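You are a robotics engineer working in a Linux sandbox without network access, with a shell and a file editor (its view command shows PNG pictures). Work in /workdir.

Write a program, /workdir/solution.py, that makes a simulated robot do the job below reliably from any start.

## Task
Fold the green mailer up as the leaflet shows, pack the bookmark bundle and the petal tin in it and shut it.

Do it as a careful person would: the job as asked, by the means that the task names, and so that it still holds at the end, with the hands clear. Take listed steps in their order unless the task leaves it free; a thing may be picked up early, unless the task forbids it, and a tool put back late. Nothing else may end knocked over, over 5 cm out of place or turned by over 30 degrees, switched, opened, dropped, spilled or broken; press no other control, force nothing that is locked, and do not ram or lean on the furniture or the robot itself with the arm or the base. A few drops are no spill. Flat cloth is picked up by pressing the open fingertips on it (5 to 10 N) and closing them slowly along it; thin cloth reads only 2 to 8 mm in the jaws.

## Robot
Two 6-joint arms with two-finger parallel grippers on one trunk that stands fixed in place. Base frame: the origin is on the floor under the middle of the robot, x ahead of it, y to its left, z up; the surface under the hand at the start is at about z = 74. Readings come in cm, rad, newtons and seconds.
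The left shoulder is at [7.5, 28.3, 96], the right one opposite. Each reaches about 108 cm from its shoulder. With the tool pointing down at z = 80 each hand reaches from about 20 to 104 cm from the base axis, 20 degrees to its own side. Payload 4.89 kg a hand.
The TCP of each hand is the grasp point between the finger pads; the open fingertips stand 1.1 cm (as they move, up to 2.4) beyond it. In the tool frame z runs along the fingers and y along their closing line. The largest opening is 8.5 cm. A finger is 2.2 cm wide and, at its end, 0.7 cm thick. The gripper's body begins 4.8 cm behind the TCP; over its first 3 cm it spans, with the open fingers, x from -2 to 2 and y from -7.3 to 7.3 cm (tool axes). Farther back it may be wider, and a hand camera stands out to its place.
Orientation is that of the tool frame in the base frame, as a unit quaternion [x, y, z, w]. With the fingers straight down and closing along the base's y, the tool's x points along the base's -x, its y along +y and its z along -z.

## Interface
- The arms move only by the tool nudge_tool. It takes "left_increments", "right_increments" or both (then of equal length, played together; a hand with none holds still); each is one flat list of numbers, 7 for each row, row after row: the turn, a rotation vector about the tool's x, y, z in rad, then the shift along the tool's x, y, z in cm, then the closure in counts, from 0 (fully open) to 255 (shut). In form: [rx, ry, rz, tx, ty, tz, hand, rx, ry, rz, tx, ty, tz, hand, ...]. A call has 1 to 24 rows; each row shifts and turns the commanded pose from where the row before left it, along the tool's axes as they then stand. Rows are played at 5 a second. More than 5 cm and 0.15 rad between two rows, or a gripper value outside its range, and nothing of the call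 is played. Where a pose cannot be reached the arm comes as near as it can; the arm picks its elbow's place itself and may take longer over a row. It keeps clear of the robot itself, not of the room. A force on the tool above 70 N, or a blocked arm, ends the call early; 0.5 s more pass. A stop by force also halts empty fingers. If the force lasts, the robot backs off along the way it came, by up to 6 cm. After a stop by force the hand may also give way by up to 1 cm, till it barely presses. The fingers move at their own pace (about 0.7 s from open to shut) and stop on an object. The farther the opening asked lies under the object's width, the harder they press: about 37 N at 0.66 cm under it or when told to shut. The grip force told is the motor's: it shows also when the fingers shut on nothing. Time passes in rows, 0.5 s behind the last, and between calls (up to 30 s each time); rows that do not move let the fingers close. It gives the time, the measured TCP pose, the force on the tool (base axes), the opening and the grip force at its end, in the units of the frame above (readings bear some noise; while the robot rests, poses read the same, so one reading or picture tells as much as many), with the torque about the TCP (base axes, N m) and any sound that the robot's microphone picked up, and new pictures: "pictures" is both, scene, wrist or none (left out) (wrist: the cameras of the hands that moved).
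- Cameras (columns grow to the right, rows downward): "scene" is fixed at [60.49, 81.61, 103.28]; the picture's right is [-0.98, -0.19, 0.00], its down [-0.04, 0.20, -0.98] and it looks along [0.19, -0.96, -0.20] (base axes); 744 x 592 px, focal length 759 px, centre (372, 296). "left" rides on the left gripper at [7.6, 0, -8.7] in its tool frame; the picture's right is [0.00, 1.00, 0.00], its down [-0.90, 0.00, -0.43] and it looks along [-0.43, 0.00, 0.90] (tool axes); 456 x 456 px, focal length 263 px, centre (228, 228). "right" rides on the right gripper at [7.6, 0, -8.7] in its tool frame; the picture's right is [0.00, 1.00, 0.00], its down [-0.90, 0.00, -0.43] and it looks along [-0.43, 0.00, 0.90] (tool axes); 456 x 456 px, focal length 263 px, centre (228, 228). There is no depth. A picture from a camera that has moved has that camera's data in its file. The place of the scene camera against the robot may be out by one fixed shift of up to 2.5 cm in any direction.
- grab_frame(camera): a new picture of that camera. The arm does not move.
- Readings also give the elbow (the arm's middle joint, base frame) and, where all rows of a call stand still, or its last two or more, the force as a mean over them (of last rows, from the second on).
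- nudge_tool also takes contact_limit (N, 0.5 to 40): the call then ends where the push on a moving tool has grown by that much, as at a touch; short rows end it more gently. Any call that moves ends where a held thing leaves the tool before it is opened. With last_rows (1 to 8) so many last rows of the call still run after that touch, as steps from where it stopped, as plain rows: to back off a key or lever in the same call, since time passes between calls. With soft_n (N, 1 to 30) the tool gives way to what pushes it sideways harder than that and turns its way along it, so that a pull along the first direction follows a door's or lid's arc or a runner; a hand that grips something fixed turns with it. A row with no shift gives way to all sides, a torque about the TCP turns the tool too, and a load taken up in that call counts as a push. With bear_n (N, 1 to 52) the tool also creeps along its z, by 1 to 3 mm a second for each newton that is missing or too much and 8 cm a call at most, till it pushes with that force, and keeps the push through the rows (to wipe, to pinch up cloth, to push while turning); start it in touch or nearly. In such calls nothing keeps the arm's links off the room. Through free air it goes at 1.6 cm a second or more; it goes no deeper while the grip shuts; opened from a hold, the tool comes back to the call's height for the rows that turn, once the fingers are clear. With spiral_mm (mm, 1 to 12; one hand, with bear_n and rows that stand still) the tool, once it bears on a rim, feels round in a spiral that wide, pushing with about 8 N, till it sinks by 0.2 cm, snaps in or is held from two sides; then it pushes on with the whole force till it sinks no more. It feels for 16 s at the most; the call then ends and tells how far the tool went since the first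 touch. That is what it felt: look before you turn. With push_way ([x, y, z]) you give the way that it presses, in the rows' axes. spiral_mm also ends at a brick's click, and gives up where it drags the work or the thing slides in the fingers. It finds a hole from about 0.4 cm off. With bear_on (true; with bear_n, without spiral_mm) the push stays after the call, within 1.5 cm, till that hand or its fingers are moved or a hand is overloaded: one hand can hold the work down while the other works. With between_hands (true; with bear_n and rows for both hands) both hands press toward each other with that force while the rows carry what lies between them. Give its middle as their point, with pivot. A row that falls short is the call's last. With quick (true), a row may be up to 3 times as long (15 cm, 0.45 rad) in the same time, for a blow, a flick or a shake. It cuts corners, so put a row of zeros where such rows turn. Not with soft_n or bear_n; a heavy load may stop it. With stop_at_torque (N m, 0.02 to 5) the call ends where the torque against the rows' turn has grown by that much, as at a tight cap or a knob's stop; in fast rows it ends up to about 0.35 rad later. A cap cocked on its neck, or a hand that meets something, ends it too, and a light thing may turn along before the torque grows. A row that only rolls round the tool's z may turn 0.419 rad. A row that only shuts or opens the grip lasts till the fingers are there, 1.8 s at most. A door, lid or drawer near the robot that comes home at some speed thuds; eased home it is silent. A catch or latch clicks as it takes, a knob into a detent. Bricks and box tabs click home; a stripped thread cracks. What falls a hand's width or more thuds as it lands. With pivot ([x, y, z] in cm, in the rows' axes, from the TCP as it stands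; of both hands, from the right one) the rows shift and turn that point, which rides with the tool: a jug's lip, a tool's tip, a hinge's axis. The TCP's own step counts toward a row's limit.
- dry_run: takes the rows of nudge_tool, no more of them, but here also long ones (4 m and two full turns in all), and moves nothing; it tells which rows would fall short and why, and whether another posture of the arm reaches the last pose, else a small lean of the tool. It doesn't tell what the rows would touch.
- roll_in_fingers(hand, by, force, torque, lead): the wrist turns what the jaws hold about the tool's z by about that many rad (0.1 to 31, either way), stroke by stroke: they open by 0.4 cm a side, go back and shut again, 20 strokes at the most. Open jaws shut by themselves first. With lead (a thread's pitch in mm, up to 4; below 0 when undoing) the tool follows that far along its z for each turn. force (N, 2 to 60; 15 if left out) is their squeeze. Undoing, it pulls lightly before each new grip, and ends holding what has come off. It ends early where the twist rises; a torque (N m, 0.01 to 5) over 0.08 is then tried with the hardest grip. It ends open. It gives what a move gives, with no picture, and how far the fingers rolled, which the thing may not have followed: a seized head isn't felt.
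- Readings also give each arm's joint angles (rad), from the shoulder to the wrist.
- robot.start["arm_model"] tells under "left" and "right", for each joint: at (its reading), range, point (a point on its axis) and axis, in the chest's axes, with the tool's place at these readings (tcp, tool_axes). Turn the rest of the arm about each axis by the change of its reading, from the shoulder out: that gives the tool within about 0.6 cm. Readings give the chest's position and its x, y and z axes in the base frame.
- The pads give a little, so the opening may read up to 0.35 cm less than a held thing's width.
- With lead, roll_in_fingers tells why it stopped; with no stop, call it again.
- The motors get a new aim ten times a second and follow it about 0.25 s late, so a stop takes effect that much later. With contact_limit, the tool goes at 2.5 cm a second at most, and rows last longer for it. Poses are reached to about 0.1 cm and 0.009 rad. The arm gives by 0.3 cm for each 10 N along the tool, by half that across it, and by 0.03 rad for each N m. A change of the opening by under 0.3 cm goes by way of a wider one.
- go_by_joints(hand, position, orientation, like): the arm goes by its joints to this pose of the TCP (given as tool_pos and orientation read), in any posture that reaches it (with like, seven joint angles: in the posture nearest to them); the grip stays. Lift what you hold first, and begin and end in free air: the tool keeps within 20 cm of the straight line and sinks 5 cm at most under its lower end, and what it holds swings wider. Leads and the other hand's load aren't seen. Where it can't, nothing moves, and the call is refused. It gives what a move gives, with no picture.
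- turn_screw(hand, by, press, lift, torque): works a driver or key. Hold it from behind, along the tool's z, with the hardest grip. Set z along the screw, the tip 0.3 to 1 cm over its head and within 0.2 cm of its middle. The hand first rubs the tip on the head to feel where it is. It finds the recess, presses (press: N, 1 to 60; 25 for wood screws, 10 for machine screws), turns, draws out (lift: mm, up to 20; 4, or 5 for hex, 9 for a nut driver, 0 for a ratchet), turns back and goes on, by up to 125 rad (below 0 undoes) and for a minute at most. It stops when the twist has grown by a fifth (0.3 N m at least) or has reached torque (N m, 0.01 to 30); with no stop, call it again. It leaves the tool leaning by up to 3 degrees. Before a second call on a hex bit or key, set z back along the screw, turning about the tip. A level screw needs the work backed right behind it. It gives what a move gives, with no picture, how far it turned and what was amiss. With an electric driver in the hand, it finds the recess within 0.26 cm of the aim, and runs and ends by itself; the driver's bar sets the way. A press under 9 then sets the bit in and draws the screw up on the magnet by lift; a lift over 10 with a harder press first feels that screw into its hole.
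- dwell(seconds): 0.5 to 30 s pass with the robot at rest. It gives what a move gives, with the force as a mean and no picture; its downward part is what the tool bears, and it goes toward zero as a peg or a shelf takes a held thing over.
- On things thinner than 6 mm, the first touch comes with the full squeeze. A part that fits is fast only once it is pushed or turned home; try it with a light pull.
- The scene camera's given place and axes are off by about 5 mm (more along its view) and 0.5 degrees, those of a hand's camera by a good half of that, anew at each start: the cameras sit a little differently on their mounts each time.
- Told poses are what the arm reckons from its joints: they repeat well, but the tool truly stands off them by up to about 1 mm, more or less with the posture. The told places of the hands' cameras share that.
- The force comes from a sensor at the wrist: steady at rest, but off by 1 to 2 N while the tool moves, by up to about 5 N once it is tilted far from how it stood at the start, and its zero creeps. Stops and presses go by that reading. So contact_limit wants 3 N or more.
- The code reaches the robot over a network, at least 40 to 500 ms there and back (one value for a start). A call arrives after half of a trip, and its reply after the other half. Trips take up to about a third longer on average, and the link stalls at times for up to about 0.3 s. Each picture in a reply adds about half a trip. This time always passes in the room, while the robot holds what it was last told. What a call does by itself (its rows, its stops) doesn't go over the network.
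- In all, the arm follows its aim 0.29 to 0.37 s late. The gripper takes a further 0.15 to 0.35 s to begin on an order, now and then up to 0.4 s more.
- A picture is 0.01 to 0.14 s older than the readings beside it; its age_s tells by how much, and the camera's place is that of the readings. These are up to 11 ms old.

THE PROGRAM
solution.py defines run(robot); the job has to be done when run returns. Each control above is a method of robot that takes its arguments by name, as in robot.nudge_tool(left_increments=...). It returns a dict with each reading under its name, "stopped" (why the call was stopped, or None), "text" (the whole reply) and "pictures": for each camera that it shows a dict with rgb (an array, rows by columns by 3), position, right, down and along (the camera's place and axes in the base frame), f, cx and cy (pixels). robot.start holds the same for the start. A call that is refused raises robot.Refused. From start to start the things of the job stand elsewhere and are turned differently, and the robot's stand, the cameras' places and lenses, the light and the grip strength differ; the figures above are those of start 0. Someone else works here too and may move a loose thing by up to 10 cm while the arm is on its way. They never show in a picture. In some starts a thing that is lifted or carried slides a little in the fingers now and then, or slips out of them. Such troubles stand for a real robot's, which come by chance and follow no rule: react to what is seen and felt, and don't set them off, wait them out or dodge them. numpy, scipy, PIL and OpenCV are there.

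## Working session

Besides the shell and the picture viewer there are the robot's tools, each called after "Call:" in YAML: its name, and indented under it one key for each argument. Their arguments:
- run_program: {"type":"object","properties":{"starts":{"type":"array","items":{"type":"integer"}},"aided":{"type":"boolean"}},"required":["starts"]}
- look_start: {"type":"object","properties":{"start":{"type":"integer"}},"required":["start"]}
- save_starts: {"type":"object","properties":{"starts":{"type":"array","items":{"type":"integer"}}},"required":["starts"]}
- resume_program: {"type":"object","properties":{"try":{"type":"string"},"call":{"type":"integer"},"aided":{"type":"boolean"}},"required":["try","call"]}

Start 0 reads:
time_s: 0.0
left_tool_pos: [58.46, 34.34, 100.64]
left_orientation: [0.0, 1.0, 0.0, 0.0]
left_wrist_force: [0.0, 0.0, 0.0]
left_moment: [0.0, 0.0, 0.0]
left_finger_gap: 8.51
left_grasp_force: 0.2
left_joint angles: [-0.11, 0.105, 0.0, 1.817, 1.922, 1.571, -0.112]
left_elbow: [10.51, 41.8, 138.28]
right_tool_pos: [58.38, -27.82, 105.49]
right_orientation: [0.0, 1.0, 0.0, -0.001]
right_wrist_force: [0.0, 0.0, 0.0]
right_moment: [0.0, 0.0, 0.0]
right_finger_gap: 8.51
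right_grasp_force: 0.0
right_joint angles: [0.014, 0.103, 0.0, 1.688, 1.789, 1.571, 0.014]
right_elbow: [10.39, -41.2, 138.29]
chest position: [0.03, -0.01, 95.99]
chest axes: [[1.0, 0.0, 0.0], [0.0, 1.0, 0.0], [0.0, 0.0, 1.0]]
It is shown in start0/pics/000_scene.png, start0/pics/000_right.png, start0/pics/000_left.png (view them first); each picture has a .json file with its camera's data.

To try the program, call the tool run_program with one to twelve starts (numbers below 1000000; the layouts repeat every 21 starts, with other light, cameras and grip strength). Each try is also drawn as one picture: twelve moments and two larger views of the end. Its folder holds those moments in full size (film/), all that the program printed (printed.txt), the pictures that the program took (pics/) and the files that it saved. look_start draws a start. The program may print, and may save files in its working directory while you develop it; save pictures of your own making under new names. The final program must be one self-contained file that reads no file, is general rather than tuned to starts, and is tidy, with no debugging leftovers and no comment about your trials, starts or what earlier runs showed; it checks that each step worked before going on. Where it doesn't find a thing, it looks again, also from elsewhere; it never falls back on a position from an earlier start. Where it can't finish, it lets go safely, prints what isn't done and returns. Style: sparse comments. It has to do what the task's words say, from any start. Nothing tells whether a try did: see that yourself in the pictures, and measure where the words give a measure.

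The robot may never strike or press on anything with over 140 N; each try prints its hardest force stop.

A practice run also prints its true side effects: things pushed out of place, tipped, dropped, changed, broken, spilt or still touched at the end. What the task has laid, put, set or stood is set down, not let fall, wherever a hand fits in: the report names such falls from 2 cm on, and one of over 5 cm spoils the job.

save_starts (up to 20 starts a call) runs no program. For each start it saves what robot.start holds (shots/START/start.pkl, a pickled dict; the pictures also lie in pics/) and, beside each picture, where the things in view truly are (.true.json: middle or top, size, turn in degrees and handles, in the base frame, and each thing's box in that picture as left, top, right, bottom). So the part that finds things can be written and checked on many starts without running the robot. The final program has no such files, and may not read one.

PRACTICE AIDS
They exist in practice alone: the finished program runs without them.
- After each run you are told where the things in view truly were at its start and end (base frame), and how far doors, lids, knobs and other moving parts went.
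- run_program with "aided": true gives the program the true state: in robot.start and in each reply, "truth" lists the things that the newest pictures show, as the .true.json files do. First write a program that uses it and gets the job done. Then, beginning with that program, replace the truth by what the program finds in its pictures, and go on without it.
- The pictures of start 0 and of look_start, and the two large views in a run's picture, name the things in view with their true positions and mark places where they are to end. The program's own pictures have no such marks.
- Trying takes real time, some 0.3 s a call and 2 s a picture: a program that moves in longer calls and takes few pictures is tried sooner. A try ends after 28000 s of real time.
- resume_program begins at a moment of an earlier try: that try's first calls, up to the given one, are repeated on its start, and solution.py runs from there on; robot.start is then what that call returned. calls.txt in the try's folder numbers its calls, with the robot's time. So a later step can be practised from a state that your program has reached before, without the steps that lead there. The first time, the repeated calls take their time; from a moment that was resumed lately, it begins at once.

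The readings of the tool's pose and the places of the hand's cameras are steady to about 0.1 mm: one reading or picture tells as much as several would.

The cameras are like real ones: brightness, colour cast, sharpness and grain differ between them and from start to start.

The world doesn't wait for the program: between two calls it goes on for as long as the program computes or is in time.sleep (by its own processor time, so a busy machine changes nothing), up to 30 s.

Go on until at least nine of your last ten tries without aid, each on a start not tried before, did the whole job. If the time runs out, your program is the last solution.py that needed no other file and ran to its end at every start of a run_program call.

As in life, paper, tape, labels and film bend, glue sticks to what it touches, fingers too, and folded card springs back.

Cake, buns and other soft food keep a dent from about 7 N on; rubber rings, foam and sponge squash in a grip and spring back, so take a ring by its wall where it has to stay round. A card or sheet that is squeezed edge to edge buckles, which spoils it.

```bash
cd /workdir; ls -laR . | head -50; cat start0/pics/*.json; nproc; free -g; python3 -V
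```

```text
.:
total 16
drwxr-xr-x  4 agent agent 4096 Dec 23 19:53 .
drwxr-xr-x 22 root  root  4096 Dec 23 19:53 ..
drwxr-xr-x  2 agent agent 4096 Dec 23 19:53 pics
drwxr-xr-x  3 agent agent 4096 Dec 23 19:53 start0

./pics:
total 8
drwxr-xr-x 2 agent agent 4096 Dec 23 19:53 .
drwxr-xr-x 4 agent agent 4096 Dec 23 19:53 ..

./start0:
total 12
drwxr-xr-x 3 agent agent 4096 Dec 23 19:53 .
drwxr-xr-x 4 agent agent 4096 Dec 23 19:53 ..
drwxr-xr-x 2 agent agent 4096 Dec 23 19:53 pics

./start0/pics:
total 1236
drwxr-xr-x 2 agent agent   4096 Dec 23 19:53 .
drwxr-xr-x 3 agent agent   4096 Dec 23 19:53 ..
-rw-r--r-- 1 agent agent    193 Jan  1  1970 000_left.json
-rw-r--r-- 1 agent agent 307808 Jan  1  1970 000_left.png
-rw-r--r-- 1 agent agent    194 Jan  1  1970 000_right.json
-rw-r--r-- 1 agent agent 270221 Jan  1  1970 000_right.png
-rw-r--r-- 1 agent agent    197 Jan  1  1970 000_scene.json
-rw-r--r-- 1 agent agent 663245 Jan  1  1970 000_scene.png
{"position": [50.77, 34.39, 109.19], "right": [0.0016, 1.0, 0.0015], "down": [0.9023, -0.0021, 0.4311], "along": [0.4311, 0.0008, -0.9023], "f": 263.1, "cx": 228.0, "cy": 228.0, "age_s": 0.025}{"position": [50.72, -27.92, 114.14], "right": [0.0007, 1.0, 0.0011], "down": [0.9034, -0.0012, 0.4287], "along": [0.4287, 0.0008, -0.9034], "f": 263.1, "cx": 228.0, "cy": 228.0, "age_s": 0.033}{"position": [60.49, 81.61, 103.28], "right": [-0.9811, -0.1935, 0.0], "down": [-0.0391, 0.1985, -0.9793], "along": [0.1894, -0.9608, -0.2023], "f": 759.2, "cx": 372.0, "cy": 296.0, "age_s": 0.021}2
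               total        used        free      shared  buff/cache   available
Mem:               3           0           3           0           0           3
Swap:              0           0           0
Python 3.13.15
```

View /workdir/start0/pics/000_scene.png

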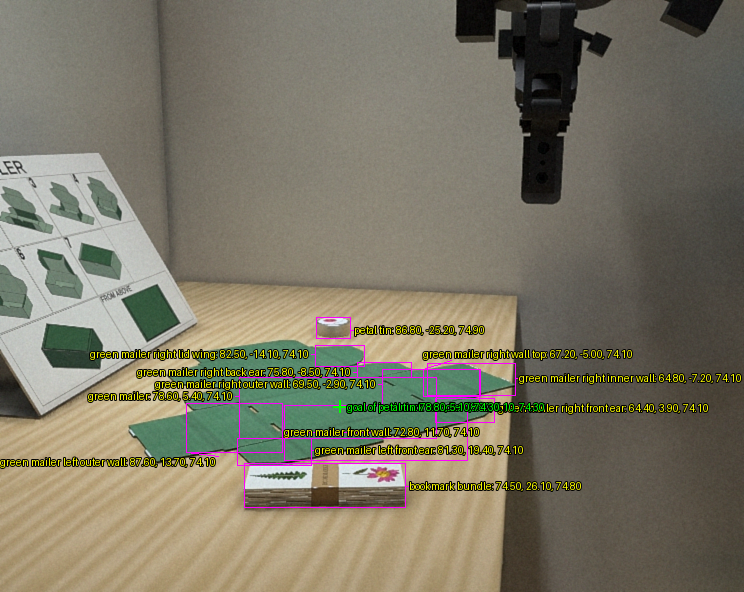

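View /workdir/start0/pics/000_right.png

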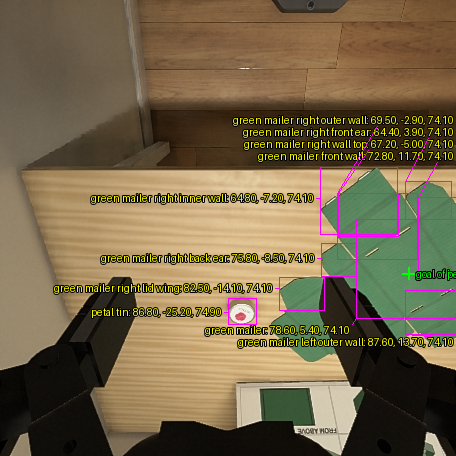

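View /workdir/start0/pics/000_left.png

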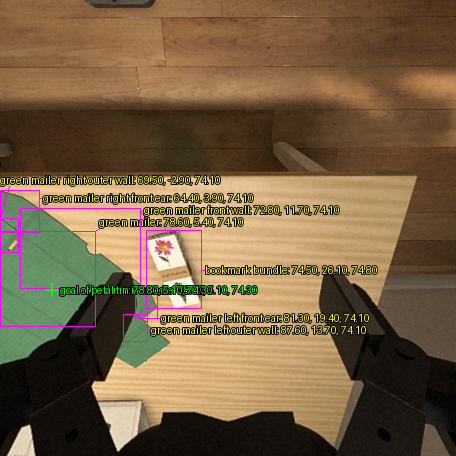

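Call:
save_starts:
  starts: [0,1,2,3,4,5,6,7,8,9,10]

```text
shots/0: start.pkl, pics/000_scene.true.json, pics/000_right.true.json, pics/000_left.true.json
shots/1: start.pkl, pics/000_scene.true.json, pics/000_right.true.json, pics/000_left.true.json
shots/2: start.pkl, pics/000_scene.true.json, pics/000_right.true.json, pics/000_left.true.json
shots/3: start.pkl, pics/000_scene.true.json, pics/000_right.true.json, pics/000_left.true.json
shots/4: start.pkl, pics/000_scene.true.json, pics/000_right.true.json, pics/000_left.true.json
shots/5: start.pkl, pics/000_scene.true.json, pics/000_right.true.json, pics/000_left.true.json
shots/6: start.pkl, pics/000_scene.true.json, pics/000_right.true.json, pics/000_left.true.json
shots/7: start.pkl, pics/000_scene.true.json, pics/000_right.true.json, pics/000_left.true.json
shots/8: start.pkl, pics/000_scene.true.json, pics/000_right.true.json, pics/000_left.true.json
shots/9: start.pkl, pics/000_scene.true.json, pics/000_right.true.json, pics/000_left.true.json
shots/10: start.pkl, pics/000_scene.true.json, pics/000_right.true.json, pics/000_left.true.json
```

```bash
cd /workdir; cat shots/0/pics/000_scene.true.json; echo; python3 -c "
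import pickle
d=pickle.load(open('shots/0/start.pkl','rb'))
for k,v in d.items():
    if k=='pictures':
        for c,p in v.items(): print(c,{a:(b if a!='rgb' else b.shape) for a,b in p.items()})
    else: print(k,':',v)
"; pip list 2>/dev/null
```

```text
{"time_s": 0.0, "things": [{"name": "green mailer", "centre": [78.6, 5.4, 74.1], "size": [18.6, 11.3, 0.3], "yaw": -137.0, "tilt": 0, "foot_top_z": [74.0, 74.3], "box": [239, 377, 436, 438]}, {"name": "bookmark bundle", "centre": [74.5, 26.1, 74.8], "size": [13.0, 4.5, 1.7], "yaw": -166.0, "tilt": 0, "foot_top_z": [74.0, 75.7], "box": [244, 463, 405, 507]}, {"name": "green mailer inside", "top": [78.8, 5.1, 74.3], "size": [14.2, 8.6], "yaw": -137.0}, {"name": "petal tin", "centre": [86.8, -25.2, 74.9], "size": [5.2, 5.2, 1.9], "yaw": -115.0, "tilt": 0, "foot_top_z": [74.0, 75.9], "box": [316, 317, 350, 338]}, {"name": "green mailer front wall", "centre": [72.8, 11.7, 74.1], "moves": "turns", "axis": [0.74, 0.68, 0.0], "pivot": [74.8, 9.6, 74.1], "now": 0.0, "shut_open": [90.0, 0.0], "box": [284, 405, 467, 460]}, {"name": "green mailer right inner wall", "centre": [64.8, -7.2, 74.1], "handles": [[63.3, -8.6, 74.1]], "moves": "turns", "axis": [-0.68, 0.74, 0.0], "pivot": [66.9, -5.3, 74.1], "now": 0.0, "shut_open": [90.0, 0.0], "box": [427, 363, 515, 395]}, {"name": "green mailer left front ear", "centre": [81.3, 19.4, 74.1], "handles": [[83.1, 20.4, 74.1]], "moves": "turns", "axis": [0.68, -0.74, 0.0], "pivot": [79.4, 17.9, 74.1], "now": -0.0, "shut_open": [90.0, 0.0], "box": [237, 438, 311, 465]}, {"name": "green mailer right wall top", "centre": [67.2, -5.0, 74.1], "moves": "turns", "axis": [-0.68, 0.74, 0.0], "pivot": [67.4, -4.8, 74.1], "now": 0.0, "shut_open": [90.0, 0.0], "box": [423, 369, 480, 396]}, {"name": "green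 mailer right back ear", "centre": [75.8, -8.5, 74.1], "handles": [[74.1, -9.6, 74.1]], "moves": "turns", "axis": [-0.68, 0.74, 0.0], "pivot": [77.8, -7.0, 74.1], "now": 0.0, "shut_open": [90.0, 0.0], "box": [357, 362, 411, 377]}, {"name": "green mailer right front ear", "centre": [64.4, 3.9, 74.1], "handles": [[63.2, 2.3, 74.1]], "moves": "turns", "axis": [-0.68, 0.74, 0.0], "pivot": [66.1, 5.7, 74.1], "now": -0.0, "shut_open": [90.0, 0.0], "box": [435, 398, 494, 422]}, {"name": "green mailer right outer wall", "centre": [69.5, -2.9, 74.1], "moves": "turns", "axis": [-0.68, 0.74, 0.0], "pivot": [71.7, -0.9, 74.1], "now": -0.0, "shut_open": [90.0, 0.0], "box": [382, 369, 479, 405]}, {"name": "green mailer right lid wing", "centre": [82.5, -14.1, 74.1], "handles": [[81.8, -16.3, 74.1]], "moves": "turns", "axis": [-0.68, 0.74, 0.0], "pivot": [83.9, -12.5, 74.1], "now": 0.0, "shut_open": [90.0, 0.0], "box": [315, 345, 364, 366]}, {"name": "green mailer left outer wall", "centre": [87.6, 13.7, 74.1], "moves": "turns", "axis": [0.68, -0.74, 0.0], "pivot": [85.4, 11.7, 74.1], "now": -0.0, "shut_open": [90.0, 0.0], "box": [186, 403, 282, 452]}]}
stopped : None
text : time_s: 0.0
left_tool_pos: [58.46, 34.34, 100.64]
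left_orientation: [0.0, 1.0, 0.0, 0.0]
left_wrist_force: [0.0, 0.0, 0.0]
left_moment: [0.0, 0.0, 0.0]
left_finger_gap: 8.51
left_grasp_force: 0.2
left_joint angles: [-0.11, 0.105, 0.0, 1.817, 1.922, 1.571, -0.112]
left_elbow: [10.51, 41.8, 138.28]
right_tool_pos: [58.38, -27.82, 105.49]
right_orientation: [0.0, 1.0, 0.0, -0.001]
right_wrist_force: [0.0, 0.0, 0.0]
right_moment: [0.0, 0.0, 0.0]
right_finger_gap: 8.51
right_grasp_force: 0.0
right_joint angles: [0.014, 0.103, 0.0, 1.688, 1.789, 1.571, 0.014]
right_elbow: [10.39, -41.2, 138.29]
chest position: [0.03, -0.01, 95.99]
chest axes: [[1.0, 0.0, 0.0], [0.0, 1.0, 0.0], [0.0, 0.0, 1.0]]
time_s : 0.0
left_tool_pos : [58.46, 34.34, 100.64]
left_orientation : [0.0, 1.0, 0.0, 0.0]
left_wrist_force : [0.0, 0.0, 0.0]
left_moment : [0.0, 0.0, 0.0]
left_finger_gap : 8.51
left_grasp_force : 0.2
left_joint angles : [-0.11, 0.105, 0.0, 1.817, 1.922, 1.571, -0.112]
left_elbow : [10.51, 41.8, 138.28]
right_tool_pos : [58.38, -27.82, 105.49]
right_orientation : [0.0, 1.0, 0.0, -0.001]
right_wrist_force : [0.0, 0.0, 0.0]
right_moment : [0.0, 0.0, 0.0]
right_finger_gap : 8.51
right_grasp_force : 0.0
right_joint angles : [0.014, 0.103, 0.0, 1.688, 1.789, 1.571, 0.014]
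right_elbow : [10.39, -41.2, 138.29]
chest position : [0.03, -0.01, 95.99]
chest axes : [[1.0, 0.0, 0.0], [0.0, 1.0, 0.0], [0.0, 0.0, 1.0]]
scene {'position': array([ 60.49,  81.61, 103.28]), 'right': array([-0.9811, -0.1935,  0.    ]), 'down': array([-0.0391,  0.1985, -0.9793]), 'along': array([ 0.1894, -0.9608, -0.2023]), 'f': 759.2, 'cx': 372.0, 'cy': 296.0, 'age_s': 0.021, 'rgb': (592, 744, 3)}
right {'position': array([ 50.72, -27.92, 114.14]), 'right': array([7.0e-04, 1.0e+00, 1.1e-03]), 'down': array([ 0.9034, -0.0012,  0.4287]), 'along': array([ 4.287e-01,  8.000e-04, -9.034e-01]), 'f': 263.1, 'cx': 228.0, 'cy': 228.0, 'age_s': 0.033, 'rgb': (456, 456, 3)}
left {'position': array([ 50.77,  34.39, 109.19]), 'right': array([0.0016, 1.    , 0.0015]), 'down': array([ 0.9023, -0.0021,  0.4311]), 'along': array([ 4.311e-01,  8.000e-04, -9.023e-01]), 'f': 263.1, 'cx': 228.0, 'cy': 228.0, 'age_s': 0.025, 'rgb': (456, 456, 3)}
arm_model : {'left': {'at': [-0.11083, 0.10437, 0.0, 1.81654, 1.92178, 1.57062, -0.1117], 'range': [[-2.96706, 2.96706], [-1.65806, 1.95477], [0.0, 0.0], [0.03491, 2.86234], [-1.15192, 4.76475], [-2.96706, 2.96706], [-3.05433, 3.05433]], 'point': [[6.0, 42.0, 0.0], [7.53, 28.28, 0.0], [7.53, 28.28, 0.0], [10.48, 41.79, 42.27], [47.08, 45.86, 28.82], [48.48, 33.24, 28.82], [58.43, 34.35, 18.83]], 'axis': [[0.0, 0.0, -1.0], [-0.1105, 0.9939, 0.0], [0.0, 0.0, 0.0], [-0.1105, 0.9939, 0.0], [0.1105, -0.9939, 0.0], [0.9939, 0.1105, 0.0008], [-0.0008, 0.0002, 1.0]], 'slides': [False, False, False, False, False, False, False], 'tcp': [58.44, 34.34, 4.62], 'tool_axes': [[-1.0, 0.0009, -0.0008], [0.0009, 1.0, -0.0002], [0.0008, -0.0002, -1.0]]}, 'right': {'at': [0.01484, 0.10297, 0.0, 1.68791, 1.78896, 1.57115, 0.01484], 'range': [[-2.96706, 2.96706], [-1.65806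, 1.95477], [0.0, 0.0], [0.03491, 2.86234], [-1.15192, 4.76475], [-2.96706, 2.96706], [-3.05433, 3.05433]], 'point': [[6.0, -42.0, 0.0], [5.8, -28.2, 0.0], [5.8, -28.2, 0.0], [10.36, -41.24, 42.27], [48.61, -40.67, 33.72], [48.42, -27.97, 33.72], [58.4, -27.83, 23.7]], 'axis': [[0.0, 0.0, 1.0], [-0.0148, 0.9999, 0.0], [0.0, 0.0, 0.0], [-0.0148, 0.9999, 0.0], [0.0148, -0.9999, 0.0], [-0.9999, -0.0148, 0.002], [-0.002, -0.0004, -1.0]], 'slides': [False, False, False, False, False, False, False], 'tcp': [58.37, -27.83, 9.49], 'tool_axes': [[-1.0, 0.0, 0.002], [0.0, 1.0, -0.0004], [-0.002, -0.0004, -1.0]]}}
```

```bash
cd /workdir; mkdir -p tmp; python3 -c "
import json,glob
for s in range(11):
    T={}
    for f in glob.glob(f'shots/{s}/pics/*.true.json'):
        for t in json.load(open(f))['things']: T[t['name']]=t
    print('start',s)
    for n in ['green mailer','green mailer inside','bookmark bundle','petal tin']:
        if n in T: print('  ',{k:v for k,v in T[n].items() if k!='box'})
    print('   ',[n.replace('green mailer','') for n in T])
"
python3 -c "
from PIL import Image
import pickle
W=Image.new('RGB',(744*3,592*4))
for s in range(11):
    d=pickle.load(open(f'shots/{s}/start.pkl','rb'))
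    W.paste(Image.fromarray(d['pictures']['scene']['rgb']),(744*(s%3),592*(s//3)))
    print(s,d['pictures']['scene']['position'],d['left_tool_pos'],d['right_tool_pos'],d['chest position'])
W.save('tmp/scenes.png')
"
```

```text
start 0
   {'name': 'green mailer', 'centre': [78.6, 5.4, 74.1], 'size': [18.6, 11.3, 0.3], 'yaw': -137.0, 'tilt': 0, 'foot_top_z': [74.0, 74.3]}
   {'name': 'green mailer inside', 'top': [78.8, 5.1, 74.3], 'size': [14.2, 8.6], 'yaw': -137.0}
   {'name': 'bookmark bundle', 'centre': [74.5, 26.1, 74.8], 'size': [13.0, 4.5, 1.7], 'yaw': -166.0, 'tilt': 0, 'foot_top_z': [74.0, 75.7]}
   {'name': 'petal tin', 'centre': [86.8, -25.2, 74.9], 'size': [5.2, 5.2, 1.9], 'yaw': -115.0, 'tilt': 0, 'foot_top_z': [74.0, 75.9]}
    ['', 'bookmark bundle', ' inside', 'petal tin', ' front wall', ' right inner wall', ' left front ear', ' right wall top', ' right back ear', ' right front ear', ' right outer wall', ' right lid wing', ' left outer wall']
start 1
   {'name': 'green mailer', 'centre': [86.4, 2.2, 74.1], 'size': [18.6, 11.3, 0.3], 'yaw': 129.0, 'tilt': 0, 'foot_top_z': [74.0, 74.3]}
   {'name': 'green mailer inside', 'top': [86.1, 1.9, 74.3], 'size': [14.2, 8.6], 'yaw': 129.0}
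   {'name': 'bookmark bundle', 'centre': [86.8, 32.1, 74.8], 'size': [13.0, 4.5, 1.7], 'yaw': -32.0, 'tilt': 0, 'foot_top_z': [74.0, 75.7]}
   {'name': 'petal tin', 'centre': [93.2, -31.1, 74.9], 'size': [5.2, 5.2, 1.9], 'yaw': 129.0, 'tilt': 0, 'foot_top_z': [74.0, 75.9]}
    ['', 'bookmark bundle', ' inside', 'petal tin', ' tuck flap', ' right inner wall', ' right wall top', ' right outer wall', ' left lid wing', ' lid', ' right back ear', ' right front ear', ' right lid wing', ' back wall', ' left back ear', ' front wall']
start 2
   {'name': 'green mailer', 'centre': [82.0, -6.5, 74.1], 'size': [18.6, 11.3, 0.3], 'yaw': 145.0, 'tilt': 0, 'foot_top_z': [74.0, 74.3]}
   {'name': 'green mailer inside', 'top': [81.8, -6.8, 74.3], 'size': [14.2, 8.6], 'yaw': 145.0}
   {'name': 'bookmark bundle', 'centre': [100.7, 21.5, 74.8], 'size': [13.0, 4.5, 1.7], 'yaw': -113.0, 'tilt': 0, 'foot_top_z': [74.0, 75.7]}
   {'name': 'petal tin', 'centre': [75.0, -39.1, 74.9], 'size': [5.2, 5.2, 1.9], 'yaw': 134.0, 'tilt': 0, 'foot_top_z': [74.0, 75.9]}
    ['', 'bookmark bundle', ' inside', 'petal tin', ' tuck flap', ' right lid wing', ' lid', ' left lid wing', ' back wall', ' right back ear', ' left back ear']
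start 3
   {'name': 'green mailer', 'centre': [80.2, -22.5, 74.1], 'size': [18.6, 11.3, 0.3], 'yaw': 22.0, 'tilt': 0, 'foot_top_z': [74.0, 74.3]}
   {'name': 'green mailer inside', 'top': [80.1, -22.1, 74.3], 'size': [14.2, 8.6], 'yaw': 22.0}
   {'name': 'bookmark bundle', 'centre': [79.6, 24.1, 74.8], 'size': [13.0, 4.5, 1.7], 'yaw': 62.0, 'tilt': 0, 'foot_top_z': [74.0, 75.7]}
   {'name': 'petal tin', 'centre': [75.2, -43.4, 74.9], 'size': [5.2, 5.2, 1.9], 'yaw': 10.0, 'tilt': 0, 'foot_top_z': [74.0, 75.9]}
    ['', 'bookmark bundle', ' inside', 'petal tin', ' left inner wall', ' left wall top', ' left outer wall', ' left front ear', ' left back ear', ' tuck flap', ' left lid wing', ' front wall', ' back wall', ' lid', ' right lid wing']
start 4
   {'name': 'green mailer', 'centre': [71.0, -3.9, 74.1], 'size': [18.6, 11.3, 0.3], 'yaw': -75.0, 'tilt': 0, 'foot_top_z': [74.0, 74.3]}
   {'name': 'green mailer inside', 'top': [71.4, -3.8, 74.3], 'size': [14.2, 8.6], 'yaw': -75.0}
   {'name': 'bookmark bundle', 'centre': [91.1, 27.3, 74.8], 'size': [13.0, 4.5, 1.7], 'yaw': -129.0, 'tilt': 0, 'foot_top_z': [74.0, 75.7]}
   {'name': 'petal tin', 'centre': [95.1, -18.8, 74.9], 'size': [5.2, 5.2, 1.9], 'yaw': -4.0, 'tilt': 0, 'foot_top_z': [74.0, 75.9]}
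    ['', 'bookmark bundle', ' inside', 'petal tin', ' right front ear', ' front wall', ' right outer wall', ' right wall top', ' right inner wall', ' right back ear', ' left front ear', ' back wall', ' left inner wall', ' left outer wall', ' left wall top', ' left back ear']
start 5
   {'name': 'green mailer', 'centre': [70.3, 6.1, 74.1], 'size': [18.6, 11.3, 0.3], 'yaw': -74.0, 'tilt': 0, 'foot_top_z': [74.0, 74.3]}
   {'name': 'green mailer inside', 'top': [70.7, 6.2, 74.3], 'size': [14.2, 8.6], 'yaw': -74.0}
   {'name': 'bookmark bundle', 'centre': [74.0, 38.2, 74.8], 'size': [13.0, 4.5, 1.7], 'yaw': 67.0, 'tilt': 0, 'foot_top_z': [74.0, 75.7]}
   {'name': 'petal tin', 'centre': [73.2, -31.2, 74.9], 'size': [5.2, 5.2, 1.9], 'yaw': 110.0, 'tilt': 0, 'foot_top_z': [74.0, 75.9]}
    ['', 'bookmark bundle', ' inside', 'petal tin', ' left inner wall', ' left wall top', ' left front ear', ' left outer wall', ' left back ear', ' right front ear', ' right inner wall', ' front wall', ' right wall top', ' right outer wall', ' left lid wing', ' back wall']
start 6
   {'name': 'green mailer', 'centre': [86.9, -10.1, 74.1], 'size': [18.6, 11.3, 0.3], 'yaw': 126.0, 'tilt': 0, 'foot_top_z': [74.0, 74.3]}
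   {'name': 'green mailer inside', 'top': [86.6, -10.4, 74.3], 'size': [14.2, 8.6], 'yaw': 126.0}
   {'name': 'bookmark bundle', 'centre': [84.9, 19.0, 74.8], 'size': [13.0, 4.5, 1.7], 'yaw': -160.0, 'tilt': 0, 'foot_top_z': [74.0, 75.7]}
   {'name': 'petal tin', 'centre': [77.1, -38.5, 74.9], 'size': [5.2, 5.2, 1.9], 'yaw': -7.0, 'tilt': 0, 'foot_top_z': [74.0, 75.9]}
    ['', 'bookmark bundle', ' inside', 'petal tin', ' right inner wall', ' tuck flap', ' right wall top', ' right back ear', ' right lid wing', ' right outer wall', ' lid', ' left lid wing', ' right front ear']
start 7
   {'name': 'green mailer', 'centre': [68.3, -41.4, 74.1], 'size': [18.6, 11.3, 0.3], 'yaw': -98.0, 'tilt': 0, 'foot_top_z': [74.0, 74.3]}
   {'name': 'green mailer inside', 'top': [68.7, -41.4, 74.3], 'size': [14.2, 8.6], 'yaw': -98.0}
   {'name': 'bookmark bundle', 'centre': [95.6, -26.6, 74.8], 'size': [13.0, 4.5, 1.7], 'yaw': 56.0, 'tilt': 0, 'foot_top_z': [74.0, 75.7]}
   {'name': 'petal tin', 'centre': [41.5, -60.0, 74.9], 'size': [5.2, 5.2, 1.9], 'yaw': -129.0, 'tilt': 0, 'foot_top_z': [74.0, 75.9]}
    ['', 'bookmark bundle', ' inside', 'petal tin', ' left inner wall', ' left front ear', ' left wall top', ' left outer wall']
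start 8
   {'name': 'green mailer', 'centre': [73.6, -9.5, 74.1], 'size': [18.6, 11.3, 0.3], 'yaw': -124.0, 'tilt': 0, 'foot_top_z': [74.0, 74.3]}
   {'name': 'green mailer inside', 'top': [73.9, -9.7, 74.3], 'size': [14.2, 8.6], 'yaw': -124.0}
   {'name': 'bookmark bundle', 'centre': [81.2, 25.7, 74.8], 'size': [13.0, 4.5, 1.7], 'yaw': -36.0, 'tilt': 0, 'foot_top_z': [74.0, 75.7]}
   {'name': 'petal tin', 'centre': [67.9, -37.8, 74.9], 'size': [5.2, 5.2, 1.9], 'yaw': 56.0, 'tilt': 0, 'foot_top_z': [74.0, 75.9]}
    ['', 'bookmark bundle', ' inside', 'petal tin', ' left front ear', ' right inner wall', ' right wall top', ' right back ear', ' left inner wall', ' right outer wall', ' left wall top', ' right lid wing', ' left outer wall', ' front wall', ' right front ear', ' back wall']
start 9
   {'name': 'green mailer', 'centre': [77.0, 7.1, 74.1], 'size': [18.6, 11.3, 0.3], 'yaw': -64.0, 'tilt': 0, 'foot_top_z': [74.0, 74.3]}
   {'name': 'green mailer inside', 'top': [77.4, 7.2, 74.3], 'size': [14.2, 8.6], 'yaw': -64.0}
   {'name': 'bookmark bundle', 'centre': [69.4, 30.4, 74.8], 'size': [13.0, 4.5, 1.7], 'yaw': 18.0, 'tilt': 0, 'foot_top_z': [74.0, 75.7]}
   {'name': 'petal tin', 'centre': [76.3, -25.9, 74.9], 'size': [5.2, 5.2, 1.9], 'yaw': 119.0, 'tilt': 0, 'foot_top_z': [74.0, 75.9]}
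    ['', 'bookmark bundle', ' inside', 'petal tin', ' right front ear', ' right inner wall', ' right wall top', ' right outer wall', ' left front ear', ' left inner wall', ' front wall', ' left wall top', ' left outer wall', ' right back ear', ' left back ear', ' back wall']
start 10
   {'name': 'green mailer', 'centre': [77.6, 1.0, 74.1], 'size': [18.6, 11.3, 0.3], 'yaw': -43.0, 'tilt': 0, 'foot_top_z': [74.0, 74.3]}
   {'name': 'green mailer inside', 'top': [77.9, 1.3, 74.3], 'size': [14.2, 8.6], 'yaw': -43.0}
   {'name': 'bookmark bundle', 'centre': [81.8, 32.6, 74.8], 'size': [13.0, 4.5, 1.7], 'yaw': 116.0, 'tilt': 0, 'foot_top_z': [74.0, 75.7]}
   {'name': 'petal tin', 'centre': [91.2, -36.3, 74.9], 'size': [5.2, 5.2, 1.9], 'yaw': 38.0, 'tilt': 0, 'foot_top_z': [74.0, 75.9]}
    ['', 'bookmark bundle', ' inside', 'petal tin', ' left inner wall', ' left wall top', ' left outer wall', ' left front ear', ' left back ear', ' left lid wing', ' front wall', ' back wall']
0 [ 60.49  81.61 103.28] [58.46, 34.34, 100.64] [58.38, -27.82, 105.49] [0.03, -0.01, 95.99]
1 [ 33.83 107.29 110.53] [65.58, 22.21, 99.86] [63.05, -23.77, 99.37] [0.0, 0.0, 96.01]
2 [ 46.31 138.13 135.63] [40.48, 58.5, 107.24] [56.65, -32.07, 103.12] [-0.0, 0.0, 96.0]
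3 [ 30.48  96.64 135.54] [55.84, 5.11, 106.67] [57.4, -35.36, 100.2] [0.02, -0.02, 96.02]
4 [ 18.97 108.13 110.37] [66.87, 35.35, 103.1] [59.25, -19.3, 98.04] [0.01, 0.01, 96.0]
5 [ 25.52  71.41 121.53] [58.29, 25.76, 99.57] [59.5, -21.19, 101.99] [0.02, -0.01, 96.0]
6 [ 31.07  53.23 120.4 ] [54.59, 12.74, 103.08] [50.76, -35.48, 105.97] [0.01, 0.02, 96.0]
7 [119.82  21.83 104.96] [55.95, -3.42, 104.09] [31.32, -78.64, 101.85] [0.01, -0.0, 96.0]
8 [ 28.43  61.4  123.45] [69.63, 19.26, 97.95] [65.94, -39.1, 98.42] [-0.01, 0.01, 96.0]
9 [ 43.1   75.29 119.92] [50.88, 23.46, 101.43] [70.77, -20.53, 97.67] [0.02, -0.01, 96.0]
10 [ 60.5   94.9  116.78] [52.08, 20.83, 101.87] [29.43, -52.65, 103.37] [0.01, -0.01, 95.98]
```

View /workdir/tmp/scenes.png

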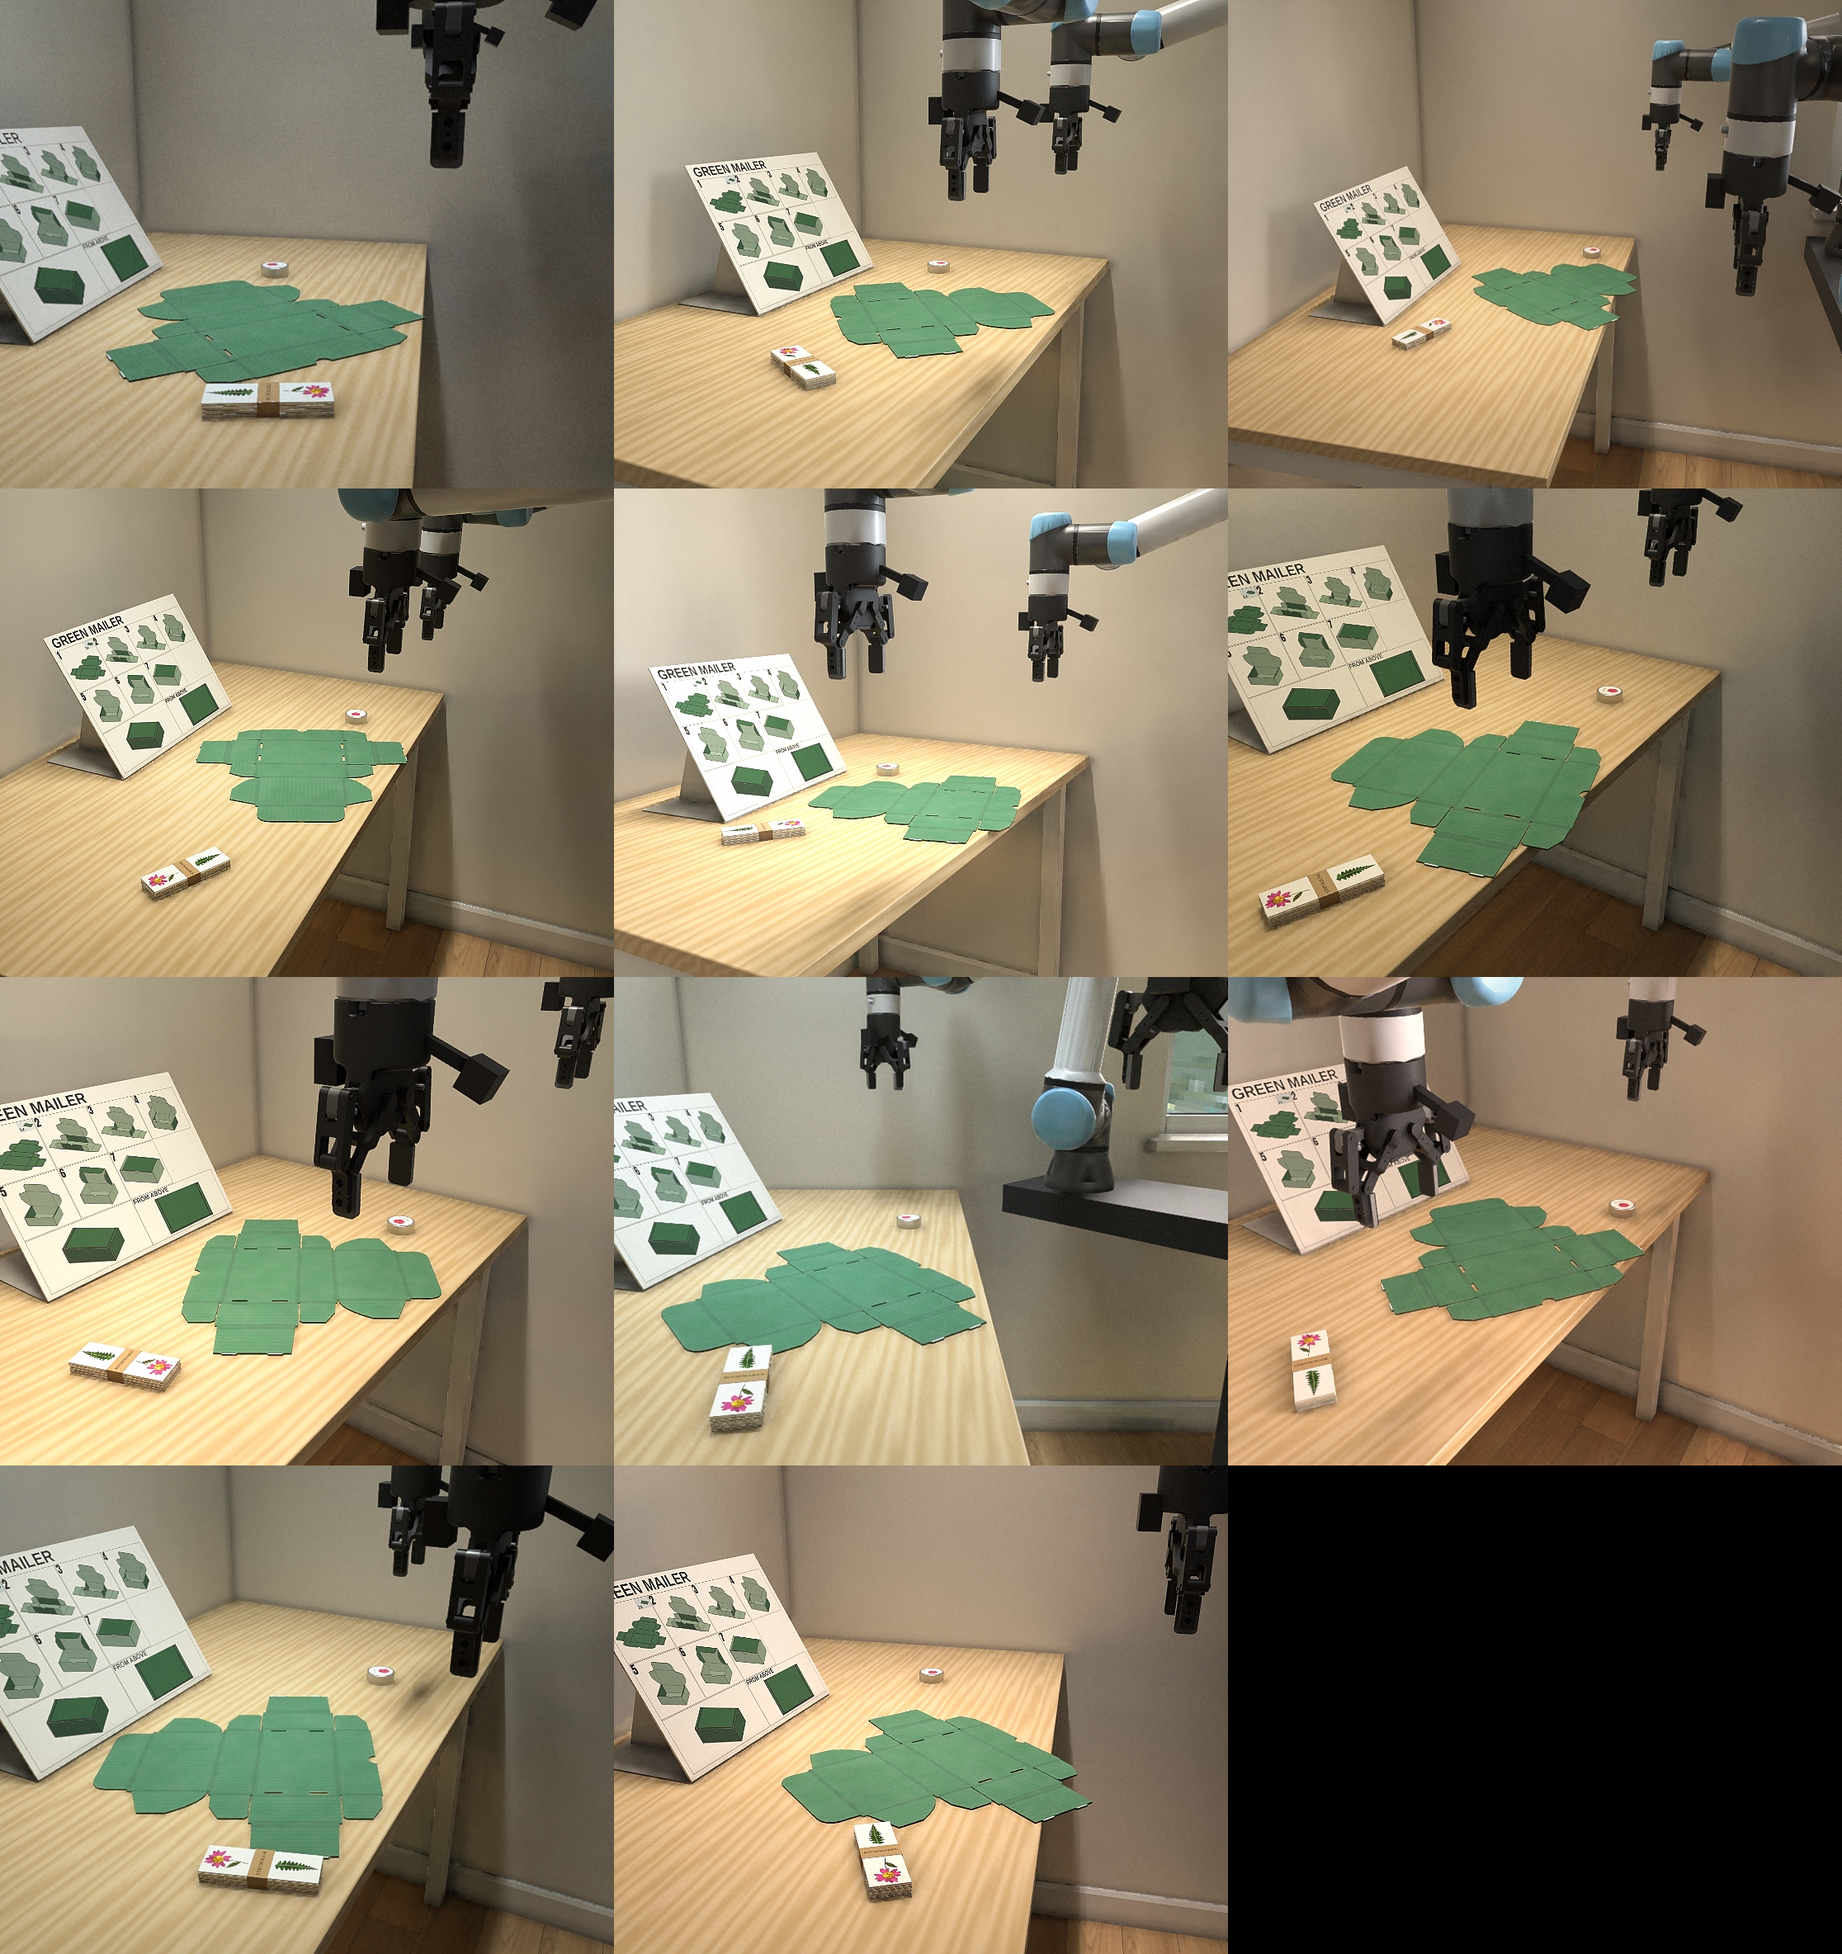

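Call:
save_starts:
  starts: [11,12,13,14,15,16,17,18,19,20]

```text
shots/11: start.pkl, pics/000_scene.true.json, pics/000_right.true.json, pics/000_left.true.json
shots/12: start.pkl, pics/000_scene.true.json, pics/000_right.true.json, pics/000_left.true.json
shots/13: start.pkl, pics/000_scene.true.json, pics/000_right.true.json, pics/000_left.true.json
shots/14: start.pkl, pics/000_scene.true.json, pics/000_right.true.json, pics/000_left.true.json
shots/15: start.pkl, pics/000_scene.true.json, pics/000_right.true.json, pics/000_left.true.json
shots/16: start.pkl, pics/000_scene.true.json, pics/000_right.true.json, pics/000_left.true.json
shots/17: start.pkl, pics/000_scene.true.json, pics/000_right.true.json, pics/000_left.true.json
shots/18: start.pkl, pics/000_scene.true.json, pics/000_right.true.json, pics/000_left.true.json
shots/19: start.pkl, pics/000_scene.true.json, pics/000_right.true.json, pics/000_left.true.json
shots/20: start.pkl, pics/000_scene.true.json, pics/000_right.true.json, pics/000_left.true.json
```

```bash
cd /workdir; python3 -c "
import json,glob,numpy as np
from collections import defaultdict
D=defaultdict(list)
for s in range(21):
    T={}
    for f in glob.glob(f'shots/{s}/pics/*.true.json'):
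        for t in json.load(open(f))['things']: T[t['name']]=t
    m=T['green mailer']
    print('start',s,m['centre'],m['yaw'],m['size'],'| bundle',T['bookmark bundle']['centre'],T['bookmark bundle']['yaw'],T['bookmark bundle']['size'],'| tin',T['petal tin']['centre'],T['petal tin']['size'])
    a=np.radians(m['yaw']); R=np.array([[np.cos(a),-np.sin(a),0],[np.sin(a),np.cos(a),0],[0,0,1]]); c=np.array(m['centre'])
    for n,t in T.items():
        if 'pivot' in t:
            D[n].append(np.r_[(np.array(t['centre'])-c)@R,(np.array(t['pivot'])-c)@R,np.array(t['axis'])@R,t['shut_open'],(np.array(t['handles'][0])-c)@R if 'handles' in t else [0,0,0]])
        if n.endswith('inside'): D[n].append((np.array(t['top'])-c)@R)
np.set_printoptions(precision=2,suppress=True,linewidth=200)
for n in sorted(D): print(n.ljust(32),len(D[n]),np.mean(D[n],0), np.std(D[n],0).max())
"
python3 -c "
from PIL import Image
import pickle
W=Image.new('RGB',(744*3,592*4))
for s in range(11,21):
    d=pickle.load(open(f'shots/{s}/start.pkl','rb'))
    k=s-11
    W.paste(Image.fromarray(d['pictures']['scene']['rgb']),(744*(k%3),592*(k//3)))
    print(s,d['pictures']['scene']['position'],d['left_tool_pos'],d['right_tool_pos'],d['chest position'],d['left_orientation'],d['right_orientation'])
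W.save('tmp/scenes.png')
"
```

```text
start 0 [78.6, 5.4, 74.1] -137.0 [18.6, 11.3, 0.3] | bundle [74.5, 26.1, 74.8] -166.0 [13.0, 4.5, 1.7] | tin [86.8, -25.2, 74.9] [5.2, 5.2, 1.9]
start 1 [86.4, 2.2, 74.1] 129.0 [18.6, 11.3, 0.3] | bundle [86.8, 32.1, 74.8] -32.0 [13.0, 4.5, 1.7] | tin [93.2, -31.1, 74.9] [5.2, 5.2, 1.9]
start 2 [82.0, -6.5, 74.1] 145.0 [18.6, 11.3, 0.3] | bundle [100.7, 21.5, 74.8] -113.0 [13.0, 4.5, 1.7] | tin [75.0, -39.1, 74.9] [5.2, 5.2, 1.9]
start 3 [80.2, -22.5, 74.1] 22.0 [18.6, 11.3, 0.3] | bundle [79.6, 24.1, 74.8] 62.0 [13.0, 4.5, 1.7] | tin [75.2, -43.4, 74.9] [5.2, 5.2, 1.9]
start 4 [71.0, -3.9, 74.1] -75.0 [18.6, 11.3, 0.3] | bundle [91.1, 27.3, 74.8] -129.0 [13.0, 4.5, 1.7] | tin [95.1, -18.8, 74.9] [5.2, 5.2, 1.9]
start 5 [70.3, 6.1, 74.1] -74.0 [18.6, 11.3, 0.3] | bundle [74.0, 38.2, 74.8] 67.0 [13.0, 4.5, 1.7] | tin [73.2, -31.2, 74.9] [5.2, 5.2, 1.9]
start 6 [86.9, -10.1, 74.1] 126.0 [18.6, 11.3, 0.3] | bundle [84.9, 19.0, 74.8] -160.0 [13.0, 4.5, 1.7] | tin [77.1, -38.5, 74.9] [5.2, 5.2, 1.9]
start 7 [68.3, -41.4, 74.1] -98.0 [18.6, 11.3, 0.3] | bundle [95.6, -26.6, 74.8] 56.0 [13.0, 4.5, 1.7] | tin [41.5, -60.0, 74.9] [5.2, 5.2, 1.9]
start 8 [73.6, -9.5, 74.1] -124.0 [18.6, 11.3, 0.3] | bundle [81.2, 25.7, 74.8] -36.0 [13.0, 4.5, 1.7] | tin [67.9, -37.8, 74.9] [5.2, 5.2, 1.9]
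start 9 [77.0, 7.1, 74.1] -64.0 [18.6, 11.3, 0.3] | bundle [69.4, 30.4, 74.8] 18.0 [13.0, 4.5, 1.7] | tin [76.3, -25.9, 74.9] [5.2, 5.2, 1.9]
start 10 [77.6, 1.0, 74.1] -43.0 [18.6, 11.3, 0.3] | bundle [81.8, 32.6, 74.8] 116.0 [13.0, 4.5, 1.7] | tin [91.2, -36.3, 74.9] [5.2, 5.2, 1.9]
start 11 [76.8, 3.0, 74.1] -117.0 [18.6, 11.3, 0.3] | bundle [93.3, 24.7, 74.8] -15.0 [13.0, 4.5, 1.7] | tin [82.6, -30.6, 74.9] [5.2, 5.2, 1.9]
start 12 [84.5, -5.1, 74.1] 123.0 [18.6, 11.3, 0.3] | bundle [81.2, 28.7, 74.8] -153.0 [13.0, 4.5, 1.7] | tin [79.5, -47.3, 74.9] [5.2, 5.2, 1.9]
start 13 [76.0, -11.6, 74.1] -50.0 [18.6, 11.3, 0.3] | bundle [73.3, 18.9, 74.8] 1.0 [13.0, 4.5, 1.7] | tin [72.4, -46.0, 74.9] [5.2, 5.2, 1.9]
start 14 [75.9, 1.4, 74.1] -127.0 [18.6, 11.3, 0.3] | bundle [92.6, 30.7, 74.8] 65.0 [13.0, 4.5, 1.7] | tin [76.7, -24.2, 74.9] [5.2, 5.2, 1.9]
start 15 [75.3, -9.8, 74.1] -105.0 [18.6, 11.3, 0.3] | bundle [91.4, 16.8, 74.8] -65.0 [13.0, 4.5, 1.7] | tin [89.2, -32.2, 74.9] [5.2, 5.2, 1.9]
start 16 [79.9, -8.3, 74.1] 151.0 [18.6, 11.3, 0.3] | bundle [90.5, 26.9, 74.8] 2.0 [13.0, 4.5, 1.7] | tin [102.5, -30.6, 74.9] [5.2, 5.2, 1.9]
start 17 [73.7, 1.5, 74.1] -102.0 [18.6, 11.3, 0.3] | bundle [91.9, 28.4, 74.8] 113.0 [13.0, 4.5, 1.7] | tin [100.0, -28.5, 74.9] [5.2, 5.2, 1.9]
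start 18 [73.3, 1.3, 74.1] -110.0 [18.6, 11.3, 0.3] | bundle [79.6, 31.5, 74.8] -143.0 [13.0, 4.5, 1.7] | tin [81.0, -24.0, 74.9] [5.2, 5.2, 1.9]
start 19 [76.1, -2.7, 74.1] -74.0 [18.6, 11.3, 0.3] | bundle [85.8, 28.4, 74.8] -77.0 [13.0, 4.5, 1.7] | tin [72.7, -30.4, 74.9] [5.2, 5.2, 1.9]
start 20 [77.3, -6.6, 74.1] -49.0 [18.6, 11.3, 0.3] | bundle [82.7, 24.1, 74.8] 104.0 [13.0, 4.5, 1.7] | tin [68.8, -42.7, 74.9] [5.2, 5.2, 1.9]
green mailer back wall           15 [-0.    8.56  0.    0.01  5.65  0.    1.    0.    0.   90.    0.    0.    0.    0.  ] 0.059525721886588175
green mailer front wall          15 [ 0.03 -8.54  0.    0.01 -5.66  0.   -1.   -0.    0.   90.    0.    0.    0.    0.  ] 0.06653937578670226
green mailer inside              21 [0.02 0.4  0.2 ] 0.04180251530685255
green mailer left back ear       12 [-11.48   8.38   0.    -8.98   8.6    0.    -0.     1.     0.    90.     0.   -13.43   7.98   0.  ] 0.06939451338734295
green mailer left front ear      15 [-11.44  -8.45   0.    -8.96  -8.66   0.    -0.     1.     0.    90.     0.   -13.4   -8.05   0.  ] 0.07875142959812242
green mailer left inner wall     14 [-18.65  -0.06   0.   -15.78  -0.07   0.    -0.     1.     0.    90.     0.   -20.72  -0.08   0.  ] 0.10736790194962312
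green mailer left lid wing       9 [-10.34  17.04   0.    -8.2   16.77   0.    -0.     1.     0.    90.     0.   -12.31  18.21   0.  ] 0.10732723184686227
green mailer left outer wall     14 [-12.24  -0.02   0.    -9.32  -0.03   0.    -0.     1.     0.    90.     0.     0.     0.     0.  ] 0.0827426582270172
green mailer left wall top       14 [-15.48  -0.05   0.   -15.1   -0.05   0.    -0.     1.     0.    90.     0.     0.     0.     0.  ] 0.08174330477190571
green mailer lid                 8 [-0.03 16.94  0.   -0.02 11.45  0.    1.    0.    0.   90.    0.    0.    0.    0.  ] 0.0871485365475403
green mailer right back ear      14 [11.47  8.42  0.    8.99  8.64  0.    0.   -1.    0.   90.    0.   13.43  8.02  0.  ] 0.07441759708278027
green mailer right front ear     17 [11.51 -8.4   0.    9.01 -8.63  0.    0.   -1.    0.   90.    0.   13.46 -8.01  0.  ] 0.08650421122411268
green mailer right inner wall    15 [18.68  0.01  0.   15.82  0.01  0.    0.   -1.    0.   90.    0.   20.77  0.03  0.  ] 0.10739405035403156
green mailer right lid wing      9 [10.32 17.06  0.    8.18 16.8   0.    0.   -1.    0.   90.    0.   12.29 18.2   0.  ] 0.09640234746126701
green mailer right outer wall    16 [12.27  0.01  0.    9.34  0.01  0.    0.   -1.    0.   90.    0.    0.    0.    0.  ] 0.06252519089494618
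green mailer right wall top      16 [15.5   0.02  0.   15.15  0.01  0.    0.   -1.    0.   90.    0.    0.    0.    0.  ] 0.08239095243077907
green mailer tuck flap           5 [-0.03 24.96  0.   -0.05 22.39  0.    1.    0.    0.   90.    0.   -0.06 26.71  0.  ] 0.10839620268462694
11 [ 26.    94.05 117.55] [52.89, 18.59, 100.35] [52.27, -20.27, 103.84] [0.01, -0.0, 96.02] [0.0, 1.0, 0.0, 0.0] [0.0, 1.0, 0.0, 0.0]
12 [ 26.14 101.74 112.82] [57.64, 22.97, 97.94] [52.64, -33.89, 97.48] [-0.01, 0.02, 96.0] [0.0, 1.0, 0.0, 0.001] [-0.001, 1.0, 0.0, 0.001]
13 [ 22.66  52.24 106.73] [61.96, 14.39, 106.27] [63.51, -47.85, 107.58] [0.0, 0.01, 95.99] [0.0, 1.0, 0.0, 0.0] [0.0, 1.0, 0.0, 0.0]
14 [ 36.72  76.27 108.06] [69.39, 30.69, 100.44] [64.11, -18.52, 107.04] [-0.01, -0.01, 96.0] [0.0, 1.0, 0.0, 0.001] [0.0, 1.0, 0.0, 0.0]
15 [-16.35 155.07 140.96] [41.61, 57.58, 110.98] [49.35, -26.72, 106.49] [0.03, 0.01, 96.0] [0.0, 1.0, 0.0, 0.0] [0.0, 1.0, -0.001, 0.0]
16 [ 33.01  76.21 130.24] [54.43, 13.36, 107.05] [28.25, -54.28, 107.75] [-0.01, -0.01, 96.0] [0.0, 1.0, 0.0, 0.0] [0.0, 1.0, 0.0, -0.001]
17 [  1.18  93.74 112.46] [63.76, 21.04, 104.51] [53.61, -16.32, 105.95] [-0.0, -0.01, 95.98] [0.0, 1.0, 0.0, 0.0] [0.0, 1.0, 0.0, 0.0]
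18 [ -9.25 123.84 146.53] [68.7, 38.24, 104.57] [66.11, -19.1, 101.7] [0.0, -0.0, 96.01] [0.0, 1.0, 0.0, 0.0] [0.0, 1.0, 0.0, 0.001]
19 [ 21.61 103.19 122.71] [64.47, 32.49, 103.8] [69.62, -28.92, 102.66] [-0.01, 0.02, 95.99] [-0.001, 1.0, 0.0, 0.0] [0.0, 1.0, 0.0, 0.0]
20 [ 19.57  58.37 113.85] [63.54, 25.51, 99.9] [54.15, -31.48, 98.88] [-0.0, 0.01, 95.99] [-0.001, 1.0, 0.0, 0.0] [-0.001, 1.0, -0.001, 0.0]
```

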